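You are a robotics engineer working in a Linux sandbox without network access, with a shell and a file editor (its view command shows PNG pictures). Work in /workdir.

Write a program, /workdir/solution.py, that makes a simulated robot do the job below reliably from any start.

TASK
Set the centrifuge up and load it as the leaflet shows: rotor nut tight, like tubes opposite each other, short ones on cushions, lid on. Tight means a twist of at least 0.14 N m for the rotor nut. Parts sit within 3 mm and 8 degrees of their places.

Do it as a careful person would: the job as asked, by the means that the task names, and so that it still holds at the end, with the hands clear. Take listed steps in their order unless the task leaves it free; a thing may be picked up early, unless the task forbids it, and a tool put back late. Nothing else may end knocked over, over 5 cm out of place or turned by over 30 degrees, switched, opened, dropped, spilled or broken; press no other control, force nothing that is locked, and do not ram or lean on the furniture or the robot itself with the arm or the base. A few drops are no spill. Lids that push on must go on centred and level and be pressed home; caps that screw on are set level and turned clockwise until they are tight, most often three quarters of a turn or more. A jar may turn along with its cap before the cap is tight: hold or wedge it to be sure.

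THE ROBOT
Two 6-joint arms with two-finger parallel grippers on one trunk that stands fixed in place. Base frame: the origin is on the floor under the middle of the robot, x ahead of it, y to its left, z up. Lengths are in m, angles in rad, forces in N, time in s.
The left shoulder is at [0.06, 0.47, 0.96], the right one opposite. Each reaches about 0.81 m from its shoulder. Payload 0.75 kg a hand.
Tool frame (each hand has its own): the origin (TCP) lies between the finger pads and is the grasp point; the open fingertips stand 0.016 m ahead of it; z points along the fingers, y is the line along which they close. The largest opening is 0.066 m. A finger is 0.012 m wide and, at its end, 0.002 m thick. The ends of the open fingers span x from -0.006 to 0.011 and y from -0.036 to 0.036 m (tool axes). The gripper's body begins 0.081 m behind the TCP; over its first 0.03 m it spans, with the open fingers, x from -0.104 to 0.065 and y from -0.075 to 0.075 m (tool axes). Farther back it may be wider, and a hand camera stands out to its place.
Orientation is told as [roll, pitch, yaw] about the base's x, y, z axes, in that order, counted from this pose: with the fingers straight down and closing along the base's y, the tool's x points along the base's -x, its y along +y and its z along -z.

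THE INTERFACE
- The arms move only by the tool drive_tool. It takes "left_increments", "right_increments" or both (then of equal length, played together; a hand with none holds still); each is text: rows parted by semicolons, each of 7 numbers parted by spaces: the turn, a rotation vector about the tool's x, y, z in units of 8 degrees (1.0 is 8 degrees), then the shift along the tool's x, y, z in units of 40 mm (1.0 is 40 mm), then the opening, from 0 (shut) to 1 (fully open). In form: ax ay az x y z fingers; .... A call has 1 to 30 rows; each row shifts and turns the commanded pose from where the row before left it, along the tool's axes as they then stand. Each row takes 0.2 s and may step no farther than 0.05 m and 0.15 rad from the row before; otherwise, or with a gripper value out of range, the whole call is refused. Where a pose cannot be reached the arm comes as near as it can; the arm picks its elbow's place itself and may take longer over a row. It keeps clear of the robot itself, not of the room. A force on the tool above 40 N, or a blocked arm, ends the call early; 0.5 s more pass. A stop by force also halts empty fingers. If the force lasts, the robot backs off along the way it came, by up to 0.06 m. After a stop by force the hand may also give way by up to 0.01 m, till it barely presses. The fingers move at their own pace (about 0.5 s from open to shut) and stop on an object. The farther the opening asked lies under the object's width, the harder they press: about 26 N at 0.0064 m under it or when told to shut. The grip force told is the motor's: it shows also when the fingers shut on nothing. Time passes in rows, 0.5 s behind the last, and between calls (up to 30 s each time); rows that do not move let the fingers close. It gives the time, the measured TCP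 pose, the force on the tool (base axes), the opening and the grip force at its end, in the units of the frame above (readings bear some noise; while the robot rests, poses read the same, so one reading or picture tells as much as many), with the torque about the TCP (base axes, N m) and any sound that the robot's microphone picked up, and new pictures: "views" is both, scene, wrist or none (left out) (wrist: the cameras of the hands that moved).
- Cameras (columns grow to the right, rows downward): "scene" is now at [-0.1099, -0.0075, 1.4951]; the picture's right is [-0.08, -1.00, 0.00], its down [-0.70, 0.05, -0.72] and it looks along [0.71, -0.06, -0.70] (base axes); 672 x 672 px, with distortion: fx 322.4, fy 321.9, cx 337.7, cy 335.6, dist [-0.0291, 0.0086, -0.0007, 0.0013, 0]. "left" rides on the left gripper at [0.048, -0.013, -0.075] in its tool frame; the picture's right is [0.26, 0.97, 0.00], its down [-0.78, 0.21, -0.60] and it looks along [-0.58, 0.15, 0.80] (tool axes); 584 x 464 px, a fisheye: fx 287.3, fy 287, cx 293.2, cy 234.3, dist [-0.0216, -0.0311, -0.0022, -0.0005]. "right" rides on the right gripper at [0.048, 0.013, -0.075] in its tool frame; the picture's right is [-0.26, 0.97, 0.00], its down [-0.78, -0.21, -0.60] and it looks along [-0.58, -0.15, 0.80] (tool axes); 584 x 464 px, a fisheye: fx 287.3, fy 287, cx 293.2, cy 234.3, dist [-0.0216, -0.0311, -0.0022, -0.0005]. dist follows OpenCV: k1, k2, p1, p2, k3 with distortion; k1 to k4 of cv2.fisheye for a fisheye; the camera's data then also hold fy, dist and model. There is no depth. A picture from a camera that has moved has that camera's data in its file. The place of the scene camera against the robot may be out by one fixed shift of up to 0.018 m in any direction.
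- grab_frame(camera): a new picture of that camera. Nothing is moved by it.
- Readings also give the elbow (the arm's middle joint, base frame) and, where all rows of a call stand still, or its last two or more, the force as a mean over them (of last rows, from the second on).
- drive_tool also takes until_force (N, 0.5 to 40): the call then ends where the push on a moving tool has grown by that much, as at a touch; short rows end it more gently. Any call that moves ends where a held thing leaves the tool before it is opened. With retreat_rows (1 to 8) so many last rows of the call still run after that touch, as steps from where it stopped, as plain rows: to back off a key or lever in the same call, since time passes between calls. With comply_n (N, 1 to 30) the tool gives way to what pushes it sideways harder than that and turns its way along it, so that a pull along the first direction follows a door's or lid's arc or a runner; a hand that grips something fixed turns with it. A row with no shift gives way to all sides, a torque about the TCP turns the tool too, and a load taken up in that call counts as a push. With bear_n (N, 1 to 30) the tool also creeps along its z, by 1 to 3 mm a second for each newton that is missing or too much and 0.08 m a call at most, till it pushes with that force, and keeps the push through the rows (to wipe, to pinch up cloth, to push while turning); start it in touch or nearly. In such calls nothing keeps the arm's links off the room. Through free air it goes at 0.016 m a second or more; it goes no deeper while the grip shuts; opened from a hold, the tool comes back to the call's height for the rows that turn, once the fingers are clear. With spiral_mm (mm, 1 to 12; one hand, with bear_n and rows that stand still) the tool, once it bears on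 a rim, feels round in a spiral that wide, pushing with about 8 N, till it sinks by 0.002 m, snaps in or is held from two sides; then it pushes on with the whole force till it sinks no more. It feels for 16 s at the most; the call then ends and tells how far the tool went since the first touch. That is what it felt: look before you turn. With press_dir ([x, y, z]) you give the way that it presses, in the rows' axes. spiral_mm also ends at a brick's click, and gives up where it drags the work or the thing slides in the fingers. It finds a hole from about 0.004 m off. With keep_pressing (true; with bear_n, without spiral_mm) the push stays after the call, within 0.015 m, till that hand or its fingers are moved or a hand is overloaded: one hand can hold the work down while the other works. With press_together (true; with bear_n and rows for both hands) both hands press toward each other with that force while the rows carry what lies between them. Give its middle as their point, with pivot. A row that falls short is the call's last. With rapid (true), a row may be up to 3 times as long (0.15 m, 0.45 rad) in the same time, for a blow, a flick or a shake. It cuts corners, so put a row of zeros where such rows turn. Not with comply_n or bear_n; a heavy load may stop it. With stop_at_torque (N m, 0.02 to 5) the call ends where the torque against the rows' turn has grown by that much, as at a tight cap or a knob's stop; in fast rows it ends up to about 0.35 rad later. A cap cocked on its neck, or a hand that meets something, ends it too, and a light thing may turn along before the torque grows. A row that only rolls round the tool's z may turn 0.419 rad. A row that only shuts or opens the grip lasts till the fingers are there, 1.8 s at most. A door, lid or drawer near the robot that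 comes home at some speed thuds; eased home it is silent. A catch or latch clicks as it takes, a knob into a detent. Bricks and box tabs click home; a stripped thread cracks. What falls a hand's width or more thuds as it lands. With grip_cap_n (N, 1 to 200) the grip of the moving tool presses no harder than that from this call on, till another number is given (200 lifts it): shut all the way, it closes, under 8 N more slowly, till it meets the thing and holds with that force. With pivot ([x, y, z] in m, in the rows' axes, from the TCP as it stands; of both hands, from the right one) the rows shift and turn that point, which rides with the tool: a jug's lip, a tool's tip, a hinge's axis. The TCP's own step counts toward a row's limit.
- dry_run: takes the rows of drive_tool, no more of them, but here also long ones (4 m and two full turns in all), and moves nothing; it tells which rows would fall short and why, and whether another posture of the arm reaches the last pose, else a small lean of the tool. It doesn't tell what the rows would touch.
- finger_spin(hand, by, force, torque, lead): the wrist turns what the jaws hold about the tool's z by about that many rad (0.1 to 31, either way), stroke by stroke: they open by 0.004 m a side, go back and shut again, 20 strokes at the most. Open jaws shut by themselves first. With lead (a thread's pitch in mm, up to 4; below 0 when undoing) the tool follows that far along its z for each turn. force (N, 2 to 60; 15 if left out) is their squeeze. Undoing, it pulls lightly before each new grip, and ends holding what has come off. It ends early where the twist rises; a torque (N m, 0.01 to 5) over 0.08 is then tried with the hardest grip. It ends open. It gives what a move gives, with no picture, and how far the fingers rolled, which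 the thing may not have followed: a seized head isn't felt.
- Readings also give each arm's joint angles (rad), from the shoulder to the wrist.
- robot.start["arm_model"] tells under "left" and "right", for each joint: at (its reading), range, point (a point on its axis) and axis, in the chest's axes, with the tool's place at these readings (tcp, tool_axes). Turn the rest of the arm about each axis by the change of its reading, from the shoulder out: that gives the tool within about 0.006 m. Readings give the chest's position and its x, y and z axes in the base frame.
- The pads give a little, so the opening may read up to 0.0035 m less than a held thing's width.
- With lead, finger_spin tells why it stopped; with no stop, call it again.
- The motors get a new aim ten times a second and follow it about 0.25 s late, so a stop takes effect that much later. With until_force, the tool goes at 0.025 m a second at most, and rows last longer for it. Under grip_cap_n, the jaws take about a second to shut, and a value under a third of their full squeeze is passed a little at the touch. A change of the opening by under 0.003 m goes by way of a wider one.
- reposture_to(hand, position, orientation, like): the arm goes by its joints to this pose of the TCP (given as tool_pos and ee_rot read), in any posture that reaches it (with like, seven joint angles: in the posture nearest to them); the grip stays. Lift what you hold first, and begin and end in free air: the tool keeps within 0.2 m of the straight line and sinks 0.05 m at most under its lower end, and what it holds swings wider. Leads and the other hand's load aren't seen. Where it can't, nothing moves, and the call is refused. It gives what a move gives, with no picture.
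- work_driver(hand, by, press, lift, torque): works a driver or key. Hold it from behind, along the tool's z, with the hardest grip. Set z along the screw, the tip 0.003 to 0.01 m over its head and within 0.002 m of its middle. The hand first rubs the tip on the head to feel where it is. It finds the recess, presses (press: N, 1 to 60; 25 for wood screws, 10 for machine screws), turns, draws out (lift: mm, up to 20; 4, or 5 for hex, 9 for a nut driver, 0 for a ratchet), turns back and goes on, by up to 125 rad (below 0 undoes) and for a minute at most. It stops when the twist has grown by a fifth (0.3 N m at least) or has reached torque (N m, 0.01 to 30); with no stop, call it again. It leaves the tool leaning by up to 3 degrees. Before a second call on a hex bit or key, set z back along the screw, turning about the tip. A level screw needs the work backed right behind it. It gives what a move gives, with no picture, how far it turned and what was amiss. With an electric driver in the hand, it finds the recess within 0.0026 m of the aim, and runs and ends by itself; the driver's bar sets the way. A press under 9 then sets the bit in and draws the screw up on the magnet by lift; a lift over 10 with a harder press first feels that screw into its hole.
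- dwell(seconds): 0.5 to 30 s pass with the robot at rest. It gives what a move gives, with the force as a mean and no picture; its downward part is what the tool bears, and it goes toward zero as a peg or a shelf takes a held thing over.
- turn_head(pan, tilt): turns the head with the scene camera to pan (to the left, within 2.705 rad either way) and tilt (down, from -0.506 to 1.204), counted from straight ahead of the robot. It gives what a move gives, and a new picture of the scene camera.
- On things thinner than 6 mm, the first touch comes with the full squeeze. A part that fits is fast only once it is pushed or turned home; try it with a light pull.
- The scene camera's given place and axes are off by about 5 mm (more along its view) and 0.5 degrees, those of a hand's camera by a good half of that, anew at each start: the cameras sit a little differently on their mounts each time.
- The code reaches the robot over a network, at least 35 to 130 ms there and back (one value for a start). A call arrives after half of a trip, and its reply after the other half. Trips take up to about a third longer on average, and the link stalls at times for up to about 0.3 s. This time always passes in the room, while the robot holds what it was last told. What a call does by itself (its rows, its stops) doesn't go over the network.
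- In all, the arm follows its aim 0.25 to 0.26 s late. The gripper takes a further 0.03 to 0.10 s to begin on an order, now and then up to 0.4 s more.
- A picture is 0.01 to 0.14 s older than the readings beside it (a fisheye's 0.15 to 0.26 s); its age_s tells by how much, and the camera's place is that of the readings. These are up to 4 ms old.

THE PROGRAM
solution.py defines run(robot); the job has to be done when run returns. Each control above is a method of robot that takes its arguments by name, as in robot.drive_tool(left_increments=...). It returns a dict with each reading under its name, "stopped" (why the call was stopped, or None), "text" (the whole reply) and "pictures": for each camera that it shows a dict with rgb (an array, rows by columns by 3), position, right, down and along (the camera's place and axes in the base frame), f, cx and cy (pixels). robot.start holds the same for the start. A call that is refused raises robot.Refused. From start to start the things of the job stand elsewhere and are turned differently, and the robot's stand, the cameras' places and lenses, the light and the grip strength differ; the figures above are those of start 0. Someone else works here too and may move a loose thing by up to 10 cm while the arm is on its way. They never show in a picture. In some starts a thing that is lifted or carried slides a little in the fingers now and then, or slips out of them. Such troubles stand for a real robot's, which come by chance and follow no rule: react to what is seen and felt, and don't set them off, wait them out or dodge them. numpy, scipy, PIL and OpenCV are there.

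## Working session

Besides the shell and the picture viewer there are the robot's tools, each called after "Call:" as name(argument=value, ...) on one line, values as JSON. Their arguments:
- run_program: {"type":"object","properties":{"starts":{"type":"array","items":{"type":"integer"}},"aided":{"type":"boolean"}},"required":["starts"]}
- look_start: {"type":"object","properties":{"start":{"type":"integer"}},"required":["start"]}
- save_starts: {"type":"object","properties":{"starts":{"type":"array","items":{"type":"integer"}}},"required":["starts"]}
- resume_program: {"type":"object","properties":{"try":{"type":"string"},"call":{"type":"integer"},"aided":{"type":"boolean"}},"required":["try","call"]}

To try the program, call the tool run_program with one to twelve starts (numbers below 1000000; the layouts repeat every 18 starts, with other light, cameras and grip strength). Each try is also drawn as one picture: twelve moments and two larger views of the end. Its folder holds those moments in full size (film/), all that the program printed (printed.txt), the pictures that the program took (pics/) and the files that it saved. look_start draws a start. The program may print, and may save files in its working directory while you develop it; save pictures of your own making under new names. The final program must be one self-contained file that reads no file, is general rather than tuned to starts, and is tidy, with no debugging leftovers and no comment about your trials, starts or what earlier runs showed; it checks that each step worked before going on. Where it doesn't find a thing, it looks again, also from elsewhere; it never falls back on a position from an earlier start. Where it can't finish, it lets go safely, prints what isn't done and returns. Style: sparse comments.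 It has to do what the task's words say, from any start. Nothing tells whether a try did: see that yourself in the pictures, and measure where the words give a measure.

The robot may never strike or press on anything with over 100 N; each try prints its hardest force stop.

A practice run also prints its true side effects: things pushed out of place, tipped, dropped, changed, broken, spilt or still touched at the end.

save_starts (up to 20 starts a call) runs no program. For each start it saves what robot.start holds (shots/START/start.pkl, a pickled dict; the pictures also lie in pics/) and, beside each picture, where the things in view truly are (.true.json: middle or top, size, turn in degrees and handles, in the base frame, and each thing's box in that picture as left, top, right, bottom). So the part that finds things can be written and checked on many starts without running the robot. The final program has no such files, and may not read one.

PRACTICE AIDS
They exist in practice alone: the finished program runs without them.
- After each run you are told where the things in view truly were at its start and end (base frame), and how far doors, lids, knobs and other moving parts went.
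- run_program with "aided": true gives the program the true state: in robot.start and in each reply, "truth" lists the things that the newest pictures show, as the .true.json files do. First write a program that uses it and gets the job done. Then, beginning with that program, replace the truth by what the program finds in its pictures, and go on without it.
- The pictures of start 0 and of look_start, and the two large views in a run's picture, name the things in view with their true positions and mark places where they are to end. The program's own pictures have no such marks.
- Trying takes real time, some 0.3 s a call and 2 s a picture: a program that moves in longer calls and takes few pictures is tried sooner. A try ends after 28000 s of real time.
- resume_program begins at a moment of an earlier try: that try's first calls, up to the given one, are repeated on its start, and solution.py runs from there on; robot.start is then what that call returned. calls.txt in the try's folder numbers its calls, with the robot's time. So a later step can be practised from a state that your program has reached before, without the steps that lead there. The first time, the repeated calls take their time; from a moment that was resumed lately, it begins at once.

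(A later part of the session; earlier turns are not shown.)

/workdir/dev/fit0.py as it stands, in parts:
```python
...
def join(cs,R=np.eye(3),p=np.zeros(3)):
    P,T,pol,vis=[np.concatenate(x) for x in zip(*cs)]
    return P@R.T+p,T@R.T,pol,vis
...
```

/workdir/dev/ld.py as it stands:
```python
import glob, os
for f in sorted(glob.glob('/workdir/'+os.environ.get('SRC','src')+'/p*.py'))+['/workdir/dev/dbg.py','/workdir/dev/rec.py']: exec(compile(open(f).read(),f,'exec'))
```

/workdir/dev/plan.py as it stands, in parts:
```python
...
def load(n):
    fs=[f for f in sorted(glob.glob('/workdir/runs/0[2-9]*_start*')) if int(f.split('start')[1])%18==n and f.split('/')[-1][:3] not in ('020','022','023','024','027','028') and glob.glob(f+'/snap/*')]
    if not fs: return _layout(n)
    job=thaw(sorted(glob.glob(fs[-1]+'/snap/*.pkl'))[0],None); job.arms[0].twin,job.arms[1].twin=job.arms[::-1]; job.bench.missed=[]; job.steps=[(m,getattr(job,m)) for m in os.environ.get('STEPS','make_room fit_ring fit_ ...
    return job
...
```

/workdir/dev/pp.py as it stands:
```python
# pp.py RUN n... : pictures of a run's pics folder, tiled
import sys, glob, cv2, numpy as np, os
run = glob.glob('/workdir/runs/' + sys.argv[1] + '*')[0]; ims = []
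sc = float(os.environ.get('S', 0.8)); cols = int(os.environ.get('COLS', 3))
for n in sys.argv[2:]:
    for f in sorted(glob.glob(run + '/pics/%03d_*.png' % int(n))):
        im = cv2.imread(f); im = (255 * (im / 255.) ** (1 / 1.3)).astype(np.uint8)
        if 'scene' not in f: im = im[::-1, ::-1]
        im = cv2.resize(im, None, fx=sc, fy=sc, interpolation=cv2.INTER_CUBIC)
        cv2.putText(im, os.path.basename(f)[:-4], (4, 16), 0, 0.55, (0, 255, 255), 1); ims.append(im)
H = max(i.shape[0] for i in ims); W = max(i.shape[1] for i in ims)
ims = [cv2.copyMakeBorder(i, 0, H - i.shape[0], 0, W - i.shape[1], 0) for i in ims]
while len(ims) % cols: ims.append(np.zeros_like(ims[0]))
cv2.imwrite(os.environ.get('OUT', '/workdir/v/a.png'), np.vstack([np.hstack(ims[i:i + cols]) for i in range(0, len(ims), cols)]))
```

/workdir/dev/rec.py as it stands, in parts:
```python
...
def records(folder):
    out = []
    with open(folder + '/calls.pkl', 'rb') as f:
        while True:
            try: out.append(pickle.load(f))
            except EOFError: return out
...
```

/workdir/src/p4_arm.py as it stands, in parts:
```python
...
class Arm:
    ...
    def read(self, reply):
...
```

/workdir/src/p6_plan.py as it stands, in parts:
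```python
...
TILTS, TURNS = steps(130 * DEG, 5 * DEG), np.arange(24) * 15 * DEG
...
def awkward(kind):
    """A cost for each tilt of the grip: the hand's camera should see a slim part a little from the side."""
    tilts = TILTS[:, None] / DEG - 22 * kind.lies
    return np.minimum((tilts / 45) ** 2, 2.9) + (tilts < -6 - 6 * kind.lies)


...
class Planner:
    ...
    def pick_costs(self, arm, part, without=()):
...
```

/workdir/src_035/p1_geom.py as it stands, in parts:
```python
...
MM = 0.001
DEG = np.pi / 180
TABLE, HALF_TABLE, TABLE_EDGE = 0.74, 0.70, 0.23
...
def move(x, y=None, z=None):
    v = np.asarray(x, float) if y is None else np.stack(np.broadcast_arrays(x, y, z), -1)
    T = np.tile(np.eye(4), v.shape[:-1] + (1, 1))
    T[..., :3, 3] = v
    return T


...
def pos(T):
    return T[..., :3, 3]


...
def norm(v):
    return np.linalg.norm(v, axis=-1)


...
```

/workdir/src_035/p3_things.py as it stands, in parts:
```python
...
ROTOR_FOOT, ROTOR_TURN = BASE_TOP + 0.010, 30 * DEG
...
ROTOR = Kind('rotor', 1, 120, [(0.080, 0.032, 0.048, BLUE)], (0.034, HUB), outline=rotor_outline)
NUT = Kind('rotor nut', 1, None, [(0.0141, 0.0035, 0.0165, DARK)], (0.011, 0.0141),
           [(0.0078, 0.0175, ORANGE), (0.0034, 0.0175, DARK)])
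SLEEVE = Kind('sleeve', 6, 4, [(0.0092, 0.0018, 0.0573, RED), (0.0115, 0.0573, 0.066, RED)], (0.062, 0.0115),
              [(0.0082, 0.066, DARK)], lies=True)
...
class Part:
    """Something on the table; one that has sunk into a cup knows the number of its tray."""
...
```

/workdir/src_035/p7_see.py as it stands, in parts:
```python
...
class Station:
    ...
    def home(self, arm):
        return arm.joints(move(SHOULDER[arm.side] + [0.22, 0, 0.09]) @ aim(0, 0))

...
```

View /workdir/v/a.png

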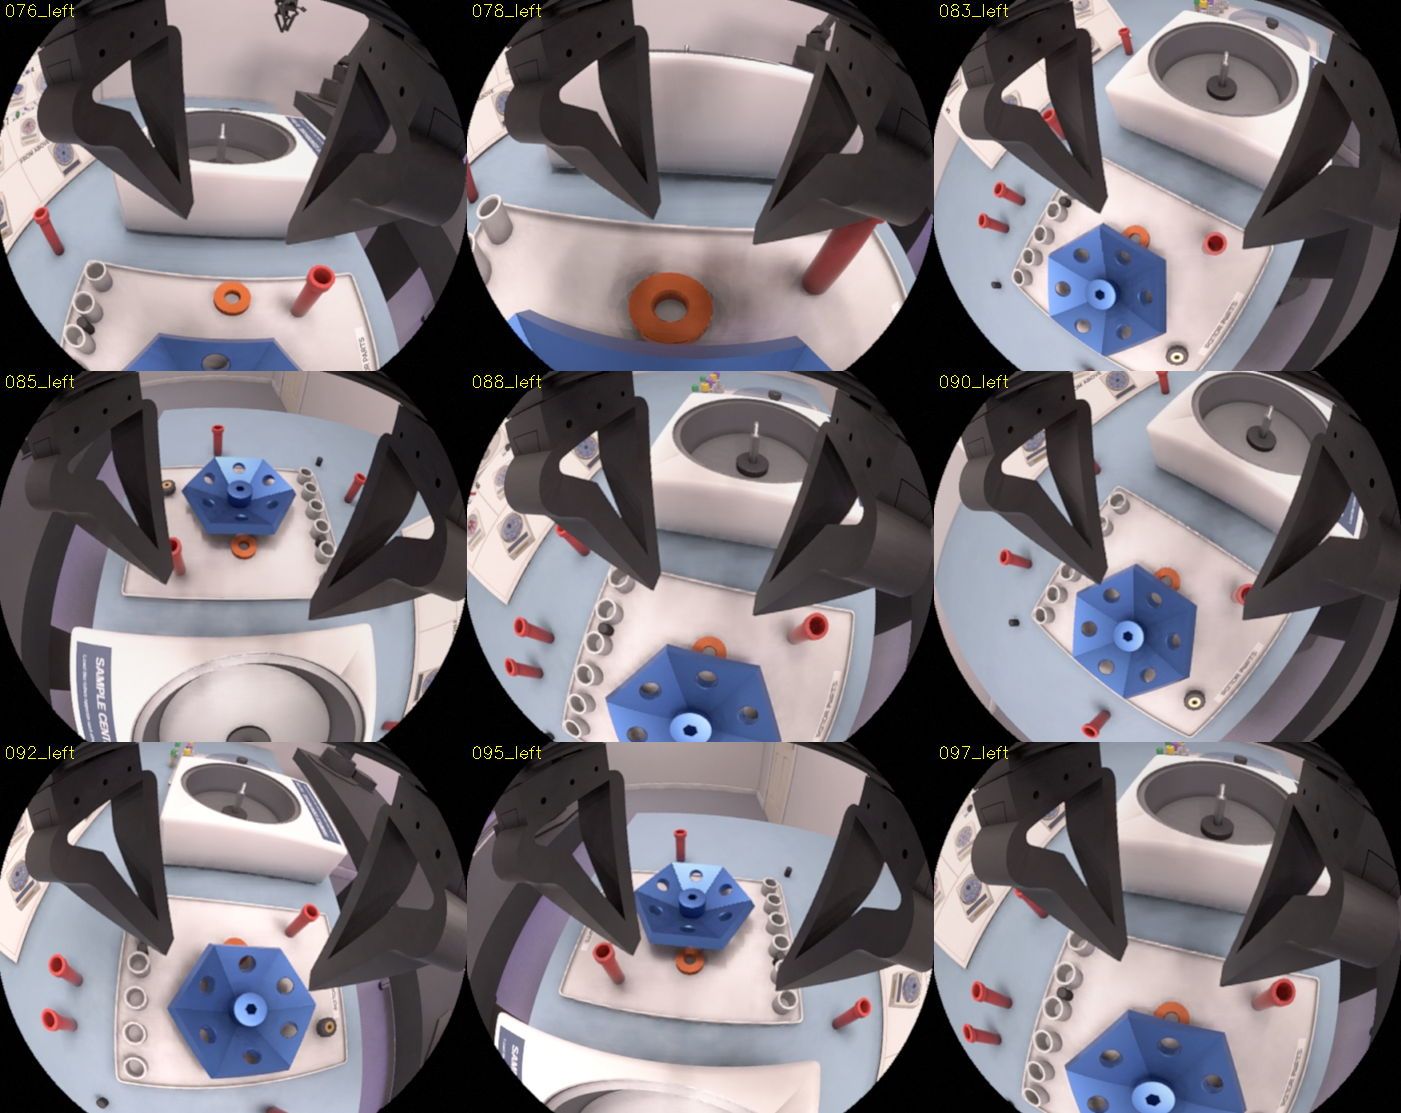

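```bash
cd /workdir; python3 dev/pp.py 035_start207 110 112 115 119 122 124 136 221 223 225 301 303; cp v/a.png v/b.png;  python3 dev/pp.py 035_start207 312 314 317 326 328 330 333 335 337 339 356 358
```

```text
(no output)
```

View /workdir/v/b.png

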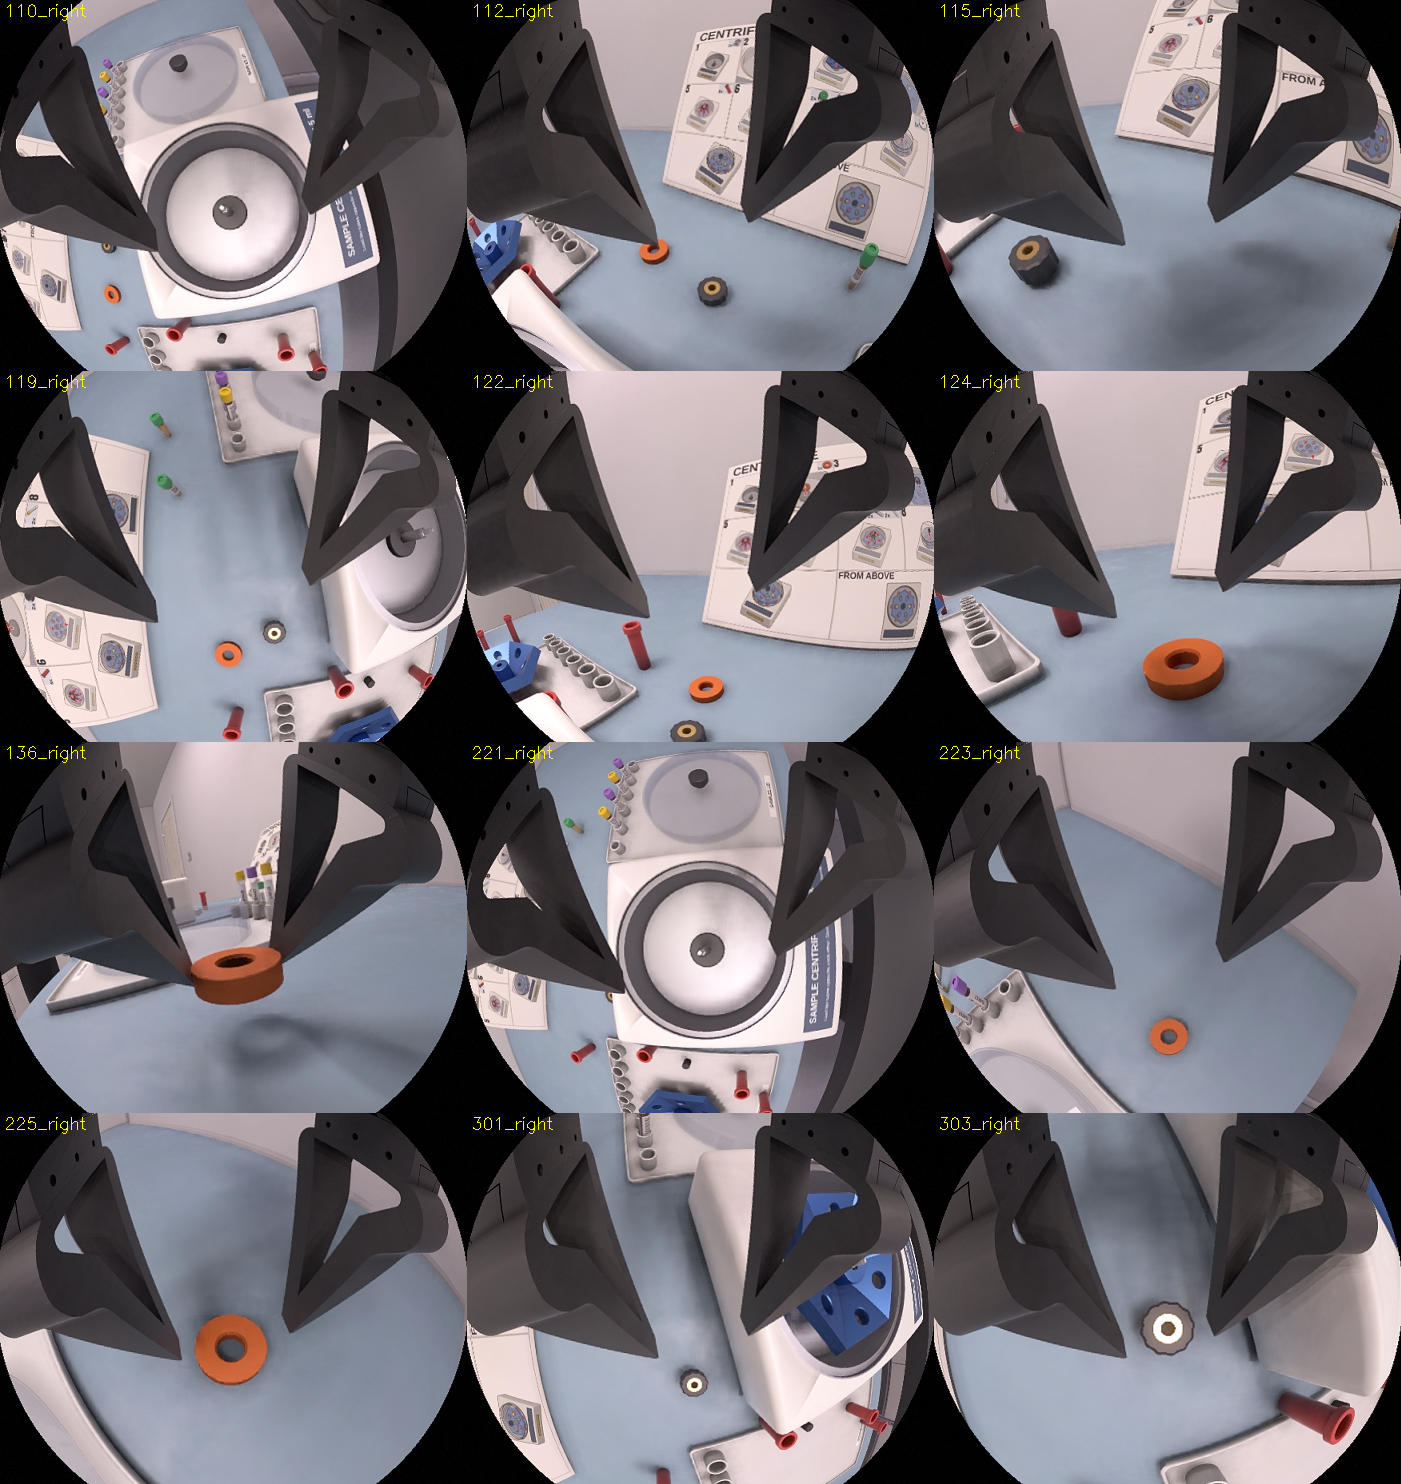

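View /workdir/v/a.png

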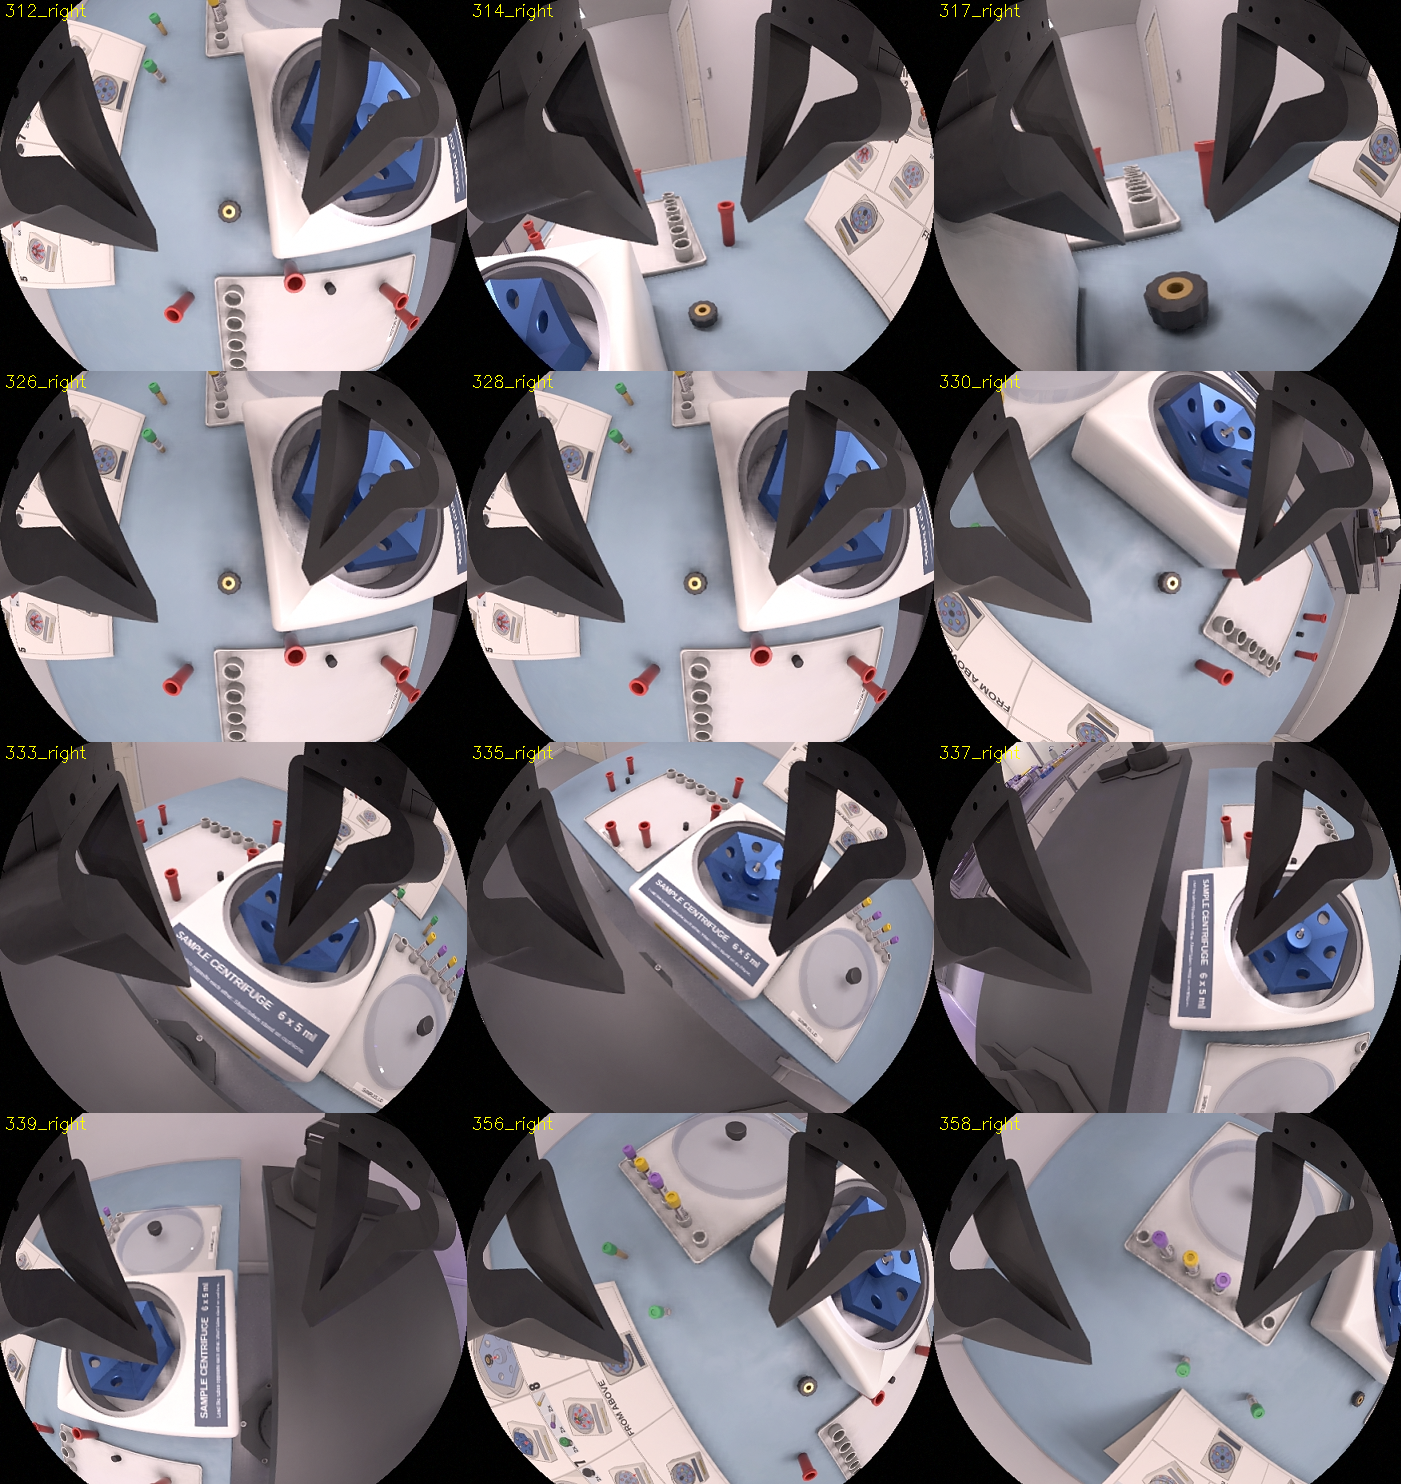

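```bash
cd /workdir; cat > dev/mv.py <<'EOF'
exec(open('/workdir/dev/ld.py').read())
for run in sorted(glob.glob('/workdir/runs/0[23]*')):
    if not os.path.exists(run + '/calls.pkl'): continue
    R = records(run)
    if len(R) < 60 or R[0][2]['clock'] > 1 or not R[0][2].get('truth'): continue
    seen, out = [], []
    for n, (name, kw, r) in enumerate(R):
        for t in (r.get('truth') or []) if r.get('pictures') else []:
            if t['name'] == 'centrifuge' or 'tray' in t['name']: continue
            c = np.array(t['centre'])
            if any(s['name'] == t['name'] and norm(c - s['c']) < 0.003 for s in seen): continue
            for s in seen:
                if s['name'] == t['name'] and abs(s['yaw'] - t['yaw']) < 0.35 and abs(c[2] - s['c'][2]) < 0.0045 and 0.015 < norm(c - s['c']) < 0.11 and n > 30 and c[2] < 0.79 and not any(u['name'] == s['name'] and norm(np.array(u['centre']) - s['c']) < 0.003 for u in r['truth']):
                    out.append('%s@%d %s->%s %.0f' % (t['name'][-12:], n, s['c'].round(3)[:2], c.round(3)[:2], norm(c - s['c']) / MM))
            seen.append(dict(name=t['name'], c=c, yaw=t['yaw']))
    print(os.path.basename(run), len(R), out[:3])
EOF
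sed -i 's/^exec.*/&\nnp.set_printoptions(precision=3)/' dev/mv.py; timeout 500 python3 dev/mv.py
```

```text
021_start9 61 []
025_start4 315 []
025_start6 139 []
026_start4 182 []
027_start4 72 []
030_start37 221 []
031_start71 100 []
032_start70 250 []
033_start74 313 []
033_start82 192 []
033_start88 225 []
034_start107 1051 []
034_start74 899 []
034_start77 779 []
034_start81 1012 []
034_start82 794 ['tube cushion@504 [0.51  0.193]->[0.481 0.179] 32']
034_start84 801 []
034_start86 779 []
034_start87 871 []
034_start88 947 []
034_start98 887 []
```

```bash
cd /workdir; for d in runs/0[23]*; do f=$d/log.txt; [ -f $f ] || continue; n=$(grep -c 'TROUBLE' $f); first=$(grep -m1 ' far ' $f | awk '{print $1,$4,$5}'); echo "$(basename $d) last=$(tail -1 $f | awk '{print $1}') first=[$first] $(grep 'TROUBLE\|gone' $f | cut -c1-60 | awk '{$2=""; print}' | sed 's/TROUBLE the//' | head -4 | tr '\n' '|')"; done | cut -c1-230
```

```text
020_start7 last=378 first=[134 nut left] 
021_start1 last=58 first=[] 
021_start11 last=56 first=[] 
021_start12 last=56 first=[] 
021_start13 last=58 first=[] 
021_start15 last=58 first=[] 
021_start16 last=57 first=[] 
021_start17 last=56 first=[] 
021_start2 last=57 first=[] 
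021_start4 last=57 first=[] 
021_start9 last=60 first=[] 
022_start15 last=83 first=[] 
023_start15 last=104 first=[] 
024_start15 last=139 first=[] 
025_start4 last=314 first=[92 damper ring] 126   damper ring does not sit right|237   damper ring does not sit right|313   centrifuge was lost from sight|
025_start6 last=138 first=[60 damper ring] 137   centrifuge was lost from sight|
026_start4 last=181 first=[] 
027_start4 last=71 first=[] 
028_start6 last=275 first=[62 damper ring] 
029_start20 last=1640 first=[91 sleeve left] 594   sleeve would not go in|850   sleeve is not where it was|1165   purple tube would not go in|1184  gone purple tube [ 0. 0. 15. 650. -380. 7|
029_start24 last=1242 first=[59 damper ring] 466   sleeve would not go in|486   sleeve is not where it was|614   sleeve is not where it was|662   sleeve slipped out of the fingers|
029_start25 last=2160 first=[85 damper ring] 518   sleeve would not go in|533   sleeve is not where it was|638   sleeve would not go in|658   sleeve is not where it was|
030_start36 last=1050 first=[59 damper ring] 462   sleeve would not go in|871   cushion could not be held over its plac|889   cushion is not where it was|918   cushion is not where it was|
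030_start37 last=220 first=[93 sleeve right] 
030_start39 last=1383 first=[61 damper ring] 289   sleeve is not where it was|426   sleeve is not where it was|436   sleeve is not where it was|501   sleeve was not found|
030_start41 last=1136 first=[85 damper ring] 553  TROUBLE no grip was found on the sleeve|559  TROUBLE no grip was found on the sleeve|673   sleeve would not go in|742   cushion could not be held over its plac|
030_start43 last=835 first=[84 damper ring] 
030_start44 last=551 first=[60 damper ring] 62   damper ring is not where it was|551  TROUBLE no hand can get at the cushion|551  TROUBLE no hand can get at the cushion|551  TROUBLE no hand can get at the cushion|
030_start45 last=1088 first=[94 damper ring] 801   cushion could not be held over its plac|
030_start50 last=537 first=[59 damper ring] 61   damper ring is not where it was|537  TROUBLE no grip was found on the cushion|537  TROUBLE no hand can get at the cushion|537  TROUBLE no hand can get at the cushion|
030_start51 last=932 first=[101 damper ring] 
030_start52 last=946 first=[98 damper ring] 883   lid is not where it was|
031_start54 last=797 first=[60 damper ring] 
031_start55 last=1040 first=[95 sleeve right] 716   fingers missed the cushion|
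031_start56 last=853 first=[96 sleeve left] 
031_start57 last=924 first=[60 damper ring] 430   sleeve is not where it was|522   fingers missed the sleeve|
031_start58 last=937 first=[61 damper ring] 108   rotor slipped out of the fingers|463  TROUBLE no grip was found on the sleeve|463  TROUBLE no hand can get at the sleeve|473   fingers missed the sleeve|
031_start64 last=798 first=[57 damper ring] 
031_start66 last=798 first=[85 damper ring] 
031_start67 last=980 first=[93 sleeve right] 145   sleeve would not go in|
031_start68 last=817 first=[60 damper ring] 62   damper ring is not where it was|
031_start71 last=99 first=[99 sleeve right] 99  TROUBLE no grip was found on the sleeve|99  TROUBLE no hand can get at the sleeve|99  TROUBLE no hand can get at the sleeve|99  TROUBLE no hand can get at the sleeve|
032_start59 last=776 first=[87 damper ring] 
032_start60 last=811 first=[60 damper ring] 
032_start61 last=793 first=[85 damper ring] 
032_start62 last=533 first=[] 
032_start63 last=969 first=[94 damper ring] 619   sleeve is not where it was|
032_start65 last=867 first=[93 green tube] 
032_start69 last=908 first=[101 damper ring] 245   rotor nut is not where it was|
032_start70 last=249 first=[98 damper ring] 
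032_start76 last=819 first=[90 damper ring] 
032_start89 last=1153 first=[95 sleeve right] 983   lid would not go in|1097   lid would not go in|
033_start72 last=783 first=[60 damper ring] 
033_start73 last=908 first=[94 sleeve right] 
033_start74 last=312 first=[94 sleeve left] 159   damper ring is not where it was|225  gone cushion [-100.9 41.8 100.9 455.2 259.7 7|
033_start75 last=932 first=[60 damper ring] 549   fingers missed the sleeve|887   lid does not sit right|
033_start80 last=1030 first=[59 damper ring] 96  gone cushion [-93.4 49.8 93.4 588.2 272.8 750.9]|605  TROUBLE too many tries|639   cushion is not where it was|659  TROUBLE no grip was found on the cushion|
033_start82 last=191 first=[58 damper ring] 127   rotor slipped out of the fingers|
033_start84 last=833 first=[85 damper ring] 529   cushion is not where it was|535  TROUBLE no grip was found on the cushion|535  TROUBLE no hand can get at the cushion|550   fingers missed the cushion|
033_start85 last=946 first=[93 sleeve right] 900   lid slipped out of the fingers|
033_start88 last=224 first=[98 green tube] 118  TROUBLE no hand can get at the damper ring|120  TROUBLE no hand can get at the damper ring|122  TROUBLE no hand can get at the damper ring|168  TROUBLE no hand can get at the damper 
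033_start98 last=917 first=[60 damper ring] 512   cushion is not where it was|661  TROUBLE too many tries|
034_start107 last=1050 first=[95 sleeve right] 107   sleeve slipped out of the fingers|681   sleeve would not go in|
034_start74 last=898 first=[94 sleeve left] 
034_start77 last=778 first=[86 damper ring] 
034_start81 last=1011 first=[94 rotor nut] 
034_start82 last=793 first=[58 damper ring] 500   cushion is not where it was|
034_start84 last=800 first=[85 damper ring] 
034_start86 last=778 first=[59 damper ring] 
034_start87 last=870 first=[101 damper ring] 239   rotor nut is not where it was|
034_start88 last=946 first=[131 green tube] 
034_start98 last=886 first=[60 damper ring] 495   cushion is not where it was|501   cushion is not where it was|508   cushion is not where it was|
```

```bash
cd /workdir; cat dev/plan.py; cat dev/smoke2.py; ls shots; ls dev
```

```text
# planner-only walk through the job, from the survey snapshots of earlier runs
exec(open('/workdir/dev/ld.py').read()); exec(open('/workdir/dev/lay.py').read())
out=[]
def note(*a):
    if a[0]=='slide': out.append('slide%s%.1f'%(a[1][0],a[2]))
    if a[0]=='room' and a[1]: out.append(str(a[1:]))
    if a[0]=='pairs' and V: out.append(str(a[1].round(1).tolist()))
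    if a[0]=='TROUBLE': out.append('!!'+str(a[1]))
V=os.environ.get('V')
snapshot=lambda *a:0
class Stop(BaseException): pass
def bring(s,a,p,seat):
    c,T=s.planner.grip(a,p,seat); q=a.joints(T); a.held,a.hold=p,inv(T)@p.T
    e=a.joints(seat.pose(max(seat.release,0))@s.planner.spin(a,seat)[1]@inv(a.hold))[2] if not isinstance(seat,Bed) else 9; a.held=None
    tilt=np.degrees(np.arctan2(-axis(a.hold)[0],-axis(a.hold)[2]))
    if V or c>3.5 or e<0.7 or isinstance(seat,Stopover) or p.kind is CUSHION: out.append('%s:%s%.1f/%.0f/e%.2f,%.2f%s'%(p.kind.name[:3],a.side[0],c,tilt,q[2],e,'>%s'%pos(seat.pose())[:2].round(2) if isinstance(seat,Stopover) else ''))
    p.T=seat.pose()
    if not isinstance(seat,Stopover): p.seated=True; seat.part=p
oslide=Job.slide
def slide(s,by):
    n=[0]
    def travel(*a):
        n[0]+=1
        if n[0]==2: raise Stop
    s.travel=travel
    try: oslide(s,by)
    except Stop: pass
    s.bench.machine.T=move(by*0.98)@s.bench.machine.T
def hunt(s,k):
    while sum(p.kind is k for p in s.bench.parts)<k.count:
        out.append('(added %s)'%k.name); s.bench.parts.append(Part(k,s.planner.stopovers(Part(k,move(0,0,0)),False)[0].pose()))
def fasten(s,nut,rotor): nut.T=rotor.T@move(0,0,HUB_TOP)
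Job.bring,Job.slide,Job.hunt,Job.fasten,Job.press,Job.inspect,Job.recover=bring,slide,hunt,fasten,lambda *a:0,lambda *a:0,lambda *a:0
def load(n):
    fs=[f for f in sorted(glob.glob('/workdir/runs/0[2-9]*_start*')) if int(f.split('start')[1])%18==n and f.split('/')[-1][:3] not in ('020','022','023','024','027','028') and glob.glob(f+'/snap/*')]
    if not fs: return _layout(n)
    job=thaw(sorted(glob.glob(fs[-1]+'/snap/*.pkl'))[0],None); job.arms[0].twin,job.arms[1].twin=job.arms[::-1]; job.bench.missed=[]; job.steps=[(m,getattr(job,m)) for m in os.environ.get('STEPS','make_room fit_ring fit_rotor fit_nut fit_sleeves fit_cushions fit_tubes fit_lid').split()]
    return job
for n in map(int,sys.argv[1:]):
    t0=time.time(); job=load(n); job.robot=type('R',(),{'Refused':KeyError}); del out[:]
    for a in job.arms: a.q=job.home(a)
    try: job.work()
    except (Trouble,Missing) as t: out.append('FAIL %s'%t)
    print('L%d'%n,' '.join(out).replace("'",''),'%.0fs'%(time.time()-t0),flush=True)
# perfect kinematics, stale pictures: only to shake out Python errors
exec(open('/workdir/dev/ld.py').read())
import tempfile; os.chdir(tempfile.mkdtemp())
class Fake(Replayer):
    def __init__(s,folder,n):
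        super().__init__(folder,n); s.last=[r for _,_,r in s.log[:n+1] if 'left_tool_pos' in r][-1].copy(); s.last.pop('pictures',None)
        s.q={k:np.delete(s.last[k+'_joint angles'],2) for k in SHOULDER}; s.cmd=dict(s.q); s.job=None
        s.shots=[(c,p) for _,_,r in s.log[n:] for c,p in (r.get('pictures') or {}).items()]
    def reply(s):
        s.n+=1; r=dict(s.last,stopped=None,text='')
        for a in s.job.arms:
            k=a.side; q=s.q[k]; T=forward(k,q)@ry(np.pi)
            r.update({k+'_tool_pos':pos(T),k+'_ee_rot':Rotation.from_matrix(T[:3,:3]).as_euler('xyz'),k+'_joint angles':np.insert(q,2,0),k+'_opening':max(a.grip*STROKE,2*s.want.grip_radius-0.002 if s.want else 0)})
        return r
    def setq(s,k,c):
        s.cmd[k]=c; a=[a for a in s.job.arms if a.side==k][0]; s.q[k]=c-SAG*gravity(k,c)-a.taut*PLAY
    def drive_tool(s,**kw):
        k='left' if 'left_increments' in kw else 'right'; a=[a for a in s.job.arms if a.side==k][0]
        s.setq(k,a.order); return s.reply()
    def reposture_to(s,hand,like,**kw): s.setq(hand,np.delete(like,2)); return s.reply()
    def grab_frame(s,camera):
        s.n+=1; ps=[p for c,p in s.shots if c==camera]
        if camera=='scene': ps=[r['pictures']['scene'] for _,_,r in s.log if 'scene' in (r.get('pictures') or {})]; return unpack({'pictures':{camera:ps[-1]}})
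        a=[a for a in s.job.arms if a.side==camera][0]; C=forward(camera,s.q[camera])@a.told_mount
        p=dict(min(ps,key=lambda p:norm(np.array(p['position'])-pos(C))+0.1*norm(np.array(p['right'])-C[:3,0])),position=pos(C),right=C[:3,0],down=C[:3,1],along=C[:3,2])
        return unpack({'pictures':{camera:p}})
run_,snap=sys.argv[1],int(sys.argv[2])
r=Fake('/workdir/runs/'+run_,snap); LOG['robot']=r; job=r.job=thaw('/workdir/runs/%s/snap/%04d.pkl'%(run_,snap),r); r.want=None
snapshot=lambda *a:0
oldpick=Handler.pick
def pick(self,arm,part,seat): r.want=part.kind; return oldpick(self,arm,part,seat)
Handler.pick=pick
oldfit=fit
def fit(views,shape,T,*a,**k): oldfit(views,shape,T,*a,**k); return T,0.9
olds=search
def search(views,shape,T,tw,*a,**k): olds(views,shape,T,tw[:3],*a,**k); return T
Station.notice=lambda *a:0

b=job.bench; arm=job.arms[0]
if sys.argv[3]=='tray':
    home=level(b.trays[0]); b.parts=[p for p in b.parts if p.middle()[1]<0]
    b.trays[0]=home@move(0.128,0,0)@rz(-0.3)@move(-0.128,0,0); job.square_up(arm,0,home,1); print(six(b.trays[0]))
elif sys.argv[3]=='room': job.make_room()
else:
    oldlower=Handler.lower
    def lower(self,arm,seat,spin):
        r.want=None; arm.nudge(arm.pose())
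    Handler.lower=lower; job.fit_rotor(); print(job.rotor.seated)
0
1
10
11
12
13
14
15
16
17
2
3
4
5
6
7
8
9
a1.py
a2.py
a3.py
a4.py
a5.py
a6.py
a7.py
a8.py
bun.py
bun2.py
cfit.py
cx.py
d0.py
dbg.py
dk.py
dk2.py
dk3.py
e1.py
e2.py
e3.py
e33.py
e33b.py
e33c.py
e33d.py
e33e.py
e33f.py
e34.py
e34b.py
e35.py
e4.py
ed.py
edge.py
ev.py
fa.py
ffit.py
ffit2.py
ffit3.py
ffit4.py
final_035.py
fit0.py
fit1.py
h1.py
h2.py
he.py
ins.py
j2.py
j3.py
j4.py
j5.py
j6.py
j7.py
j8.py
j9.py
jl.py
k1.py
k2.py
kfit.py
kfit2.py
kfit3.py
kin0.py
l10.py
l11.py
l16.py
l8.py
l9.py
lay.py
ld.py
lib0.py
mont.py
ms.py
mv.py
n1.py
n2.py
n3.py
n4.py
n5.py
n6.py
n74.py
plan.py
pp.py
raw.py
rec.py
resume.txt
rfit.py
rp.py
sb.py
sh.py
smoke.py
smoke2.py
sol_031.py
st.py
strip.py
sv.py
t1.py
t2.py
t3.py
t8.py
t8b.py
tip.py
tk.py
tr.py
und.py
unused.py
vis0.py
vw.py
x1.py
x10.py
x10a.py
x11.py
x2.py
x3.py
x4.py
x5.py
x6.py
x7.py
x8.py
x9.py
```

```bash
cd /workdir; sed -n '/^def load/,/return job/p' dev/plan.py > dev/loadjob.py; cat > dev/map.py <<'EOF'
exec(open('/workdir/dev/ld.py').read()); exec(open('/workdir/dev/lay.py').read()); exec(open('/workdir/dev/loadjob.py').read())
note=lambda *a:0
for L,Mx in ((9,0.40),(10,0.443),(2,0.437)):
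    job=load(L); b=job.bench; My=b.machine.T[1,3]; b.machine.T=move(Mx,My,TABLE); b.parts=[]
    r=Part(ROTOR,b.machine.T@move(0,0,ROTOR_FOOT)); r.seated=True; b.parts=[r]
    for a in job.arms: a.q=job.home(a)
    print('L',L,'M',pos(b.machine.T).round(3),'leaflet',pos(b.leaflet).round(3))
    for kind in (NUT,SLEEVE):
        print(kind.name)
        for d in (0.02,0.03,0.045,0.06,0.08,0.1,0.12):
            row=[]
            for y in (0.15,0.1,0.05,0,-0.05,-0.1,-0.15):
                p=Part(kind,move(Mx+0.12+d,My+y,TABLE)); b.parts=[r,p]
                cs=[(job.planner.pick_costs(a,p)+awkward(kind)) for a in job.arms]; k=int(cs[1].min()<cs[0].min()); i=np.unravel_index(cs[k].argmin(),cs[k].shape)
                row.append('%5.1f%s%4.0f'%(min(cs[k].min(),99),'LR'[k],TILTS[i[0]]/DEG))
            print('  %3.0f'%(d/MM),' '.join(row),flush=True)
EOF
time python3 dev/map.py
```

```text
L 9 M [ 0.4  -0.14  0.74] leaflet [ 0.74 -0.14  0.74]
rotor nut
   20   1.7L  30  99.0R -15  82.2R  10  24.8R   0   7.5R  10   1.4R  15   0.2R   5
   30   2.7L  30  63.9L  65  58.3R -10  12.8R   0   2.3R   5   0.9R  10   0.2R   0
   45   2.4L  40  37.3R -45  26.3R -15   1.6R  -5   0.6R  -5   0.3R   0   7.0R   0
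   60   2.0L  40  23.6L  60  25.2R  20   2.6R -10   0.7R  -5   0.3R  -5   6.5R  -5
   80   2.6L  45  53.5R -50  36.7R  30   6.5R  40   1.9R  -5   0.5R  10   0.1R  10
  100   3.7L  45  45.8R  40  11.5R  45   2.7R  20   1.1R  15   0.4R  15   0.2R  15
  120  39.8L  60  22.5R  45   4.0R  35   1.1R  30   0.7R  30   0.5R  25   0.3R  20
sleeve
   20   0.2L  35  39.6R  20  17.1R  10   5.1R   5   1.0R  10   0.5R  15   0.1R  20
   30   0.2L  35  25.1R  20   7.5R  15   0.3R  10   0.2R  10   0.1R  10   0.1R  20
   45   0.3L  35   4.0R  25   0.5R  20   0.1R  20   0.1R  15   0.1R  15   0.0R  20
   60   0.4L  40   3.2L  60   0.4R  20   0.1R  20   0.0R  20   0.0R  20   0.0R  20
   80   0.7L  40   1.5R  45   0.5R  25   0.1R  25   0.0R  20   0.0R  20   0.0R  20
  100   1.1L  45   1.1R  45   0.5R  40   0.2R  30   0.1R  25   0.1R  25   0.0R  20
  120   1.9L  50   1.3R  45   0.5R  40   0.2R  35   0.1R  30   0.1R  25   0.0R  25
L 10 M [ 0.44 -0.04  0.74] leaflet [0.74 0.05 0.74]
rotor nut
   20   0.8L  30  99.0L -60  99.0L  40  98.4R  30  99.0R  20  69.9R -10   5.6R  40
   30   0.9L  30  63.1L  65  99.0L -45  77.6R -25  75.5R -20  34.0R -45   7.7R  35
   45   1.2L  35  29.3L -50  99.0L -45  71.2R  35  62.4R -20   9.2R  50   3.3R  -5
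   60   1.7L  35  31.1L  60  99.0L -55  66.9R -40  51.0R -25   7.9R  45   0.8R  30
   80   2.7L  40  28.0L  55  99.0L-130  74.9R  45  50.5R  35   5.8R  50   1.1R  30
  100   5.0L  40  47.6L  55  99.0L-130  99.0L-130  46.9R  40   7.3R  40   1.1R  35
  120   4.3L  45  99.0L-130  99.0L-130  99.0L-130  43.6R -50   5.4R  35   1.4R  35
sleeve
   20   0.1L  30  63.7L  60  99.0L  45  81.0R  30  37.7R  20  17.3R  10   0.1R  20
   30   0.2L  30  19.8L -55  80.6L  40  53.2R  30  27.5R -20   5.4R  10   0.1R  20
   45   0.2L  30   7.7L  70  60.5L  40  34.8R  35   4.0R  25   0.5R  20   0.0R  25
   60   0.2L  35   2.3L  55  53.1R  50  18.1R  50   3.6R  30   0.6R  40   0.1R  25
   80   0.4L  40   1.5L  55  39.1L -50  21.0R  45   1.5R  40   0.3R  35   0.1R  30
  100   0.7L  40   2.6L  45  72.7L -60  26.5R  50   2.1R  45   0.5R  40   0.2R  35
  120   1.1L  45   3.8L  50  99.0L-130  18.0R  55   1.7R  50   0.6R  40   0.3R  35
L 2 M [0.44 0.06 0.74] leaflet [0.73 0.12 0.74]
rotor nut
   20   0.4L  20  40.9L  -5  87.5L  15  96.4L  35  99.0R  40  99.0R -60   5.5R  40
   30   0.5L  20  28.7L  55  74.9L -20  80.6L  25  99.0R -45  63.0R  65   7.5R  40
   45   0.6L  20   4.9L  55  49.8L -20  63.5L -30  93.3L -45  35.2R -50   5.2R  40
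   60   0.7L  30   4.0L  50  39.5L -20  60.1L  35  86.8L  45  26.2R  55   1.7R  35
   80   0.9L  30   2.9L  50  49.5L  35  56.1L -45  99.0L-130  22.2R  60   3.5R  40
  100   0.9L  25   4.8L  25  32.5L  35  48.5L  50  99.0L-130  47.3R  55   5.1R  40
  120   1.1L  35   3.5L  50  12.9L  40  99.0L-130  99.0L-130  99.0L-130   4.7R  45
sleeve
   20   0.1L  20   8.8L   5  26.1L  15  53.7L  25  99.0R  45  63.6R  60   0.1R  30
   30   0.1L  20   2.8L  10  15.5L  15  40.7L  25  73.1L  35  17.0R  60   0.2R  30
   45   0.0L  25   0.3L  20   1.3L  20  22.2L  30  57.9L  50   5.0R  70   0.2R  30
   60   0.0L  25   0.3L  20   1.2L  25  12.0L  45  45.7L  45   2.3R  55   0.2R  35
   80   0.1L  25   0.2L  30   1.1L  40   9.4L  40  25.7L  55   1.5R  55   0.4R  40
  100   0.2L  30   0.4L  35   1.2L  45   5.5L  50  31.3L  55   2.9R  60   0.7R  45
  120   0.3L  35   0.4L  40   1.2L  45   3.3L  50  99.0L-130   5.2R  55   1.1R  45
real	0m15.178s
user	0m26.520s
sys	0m1.255s
```

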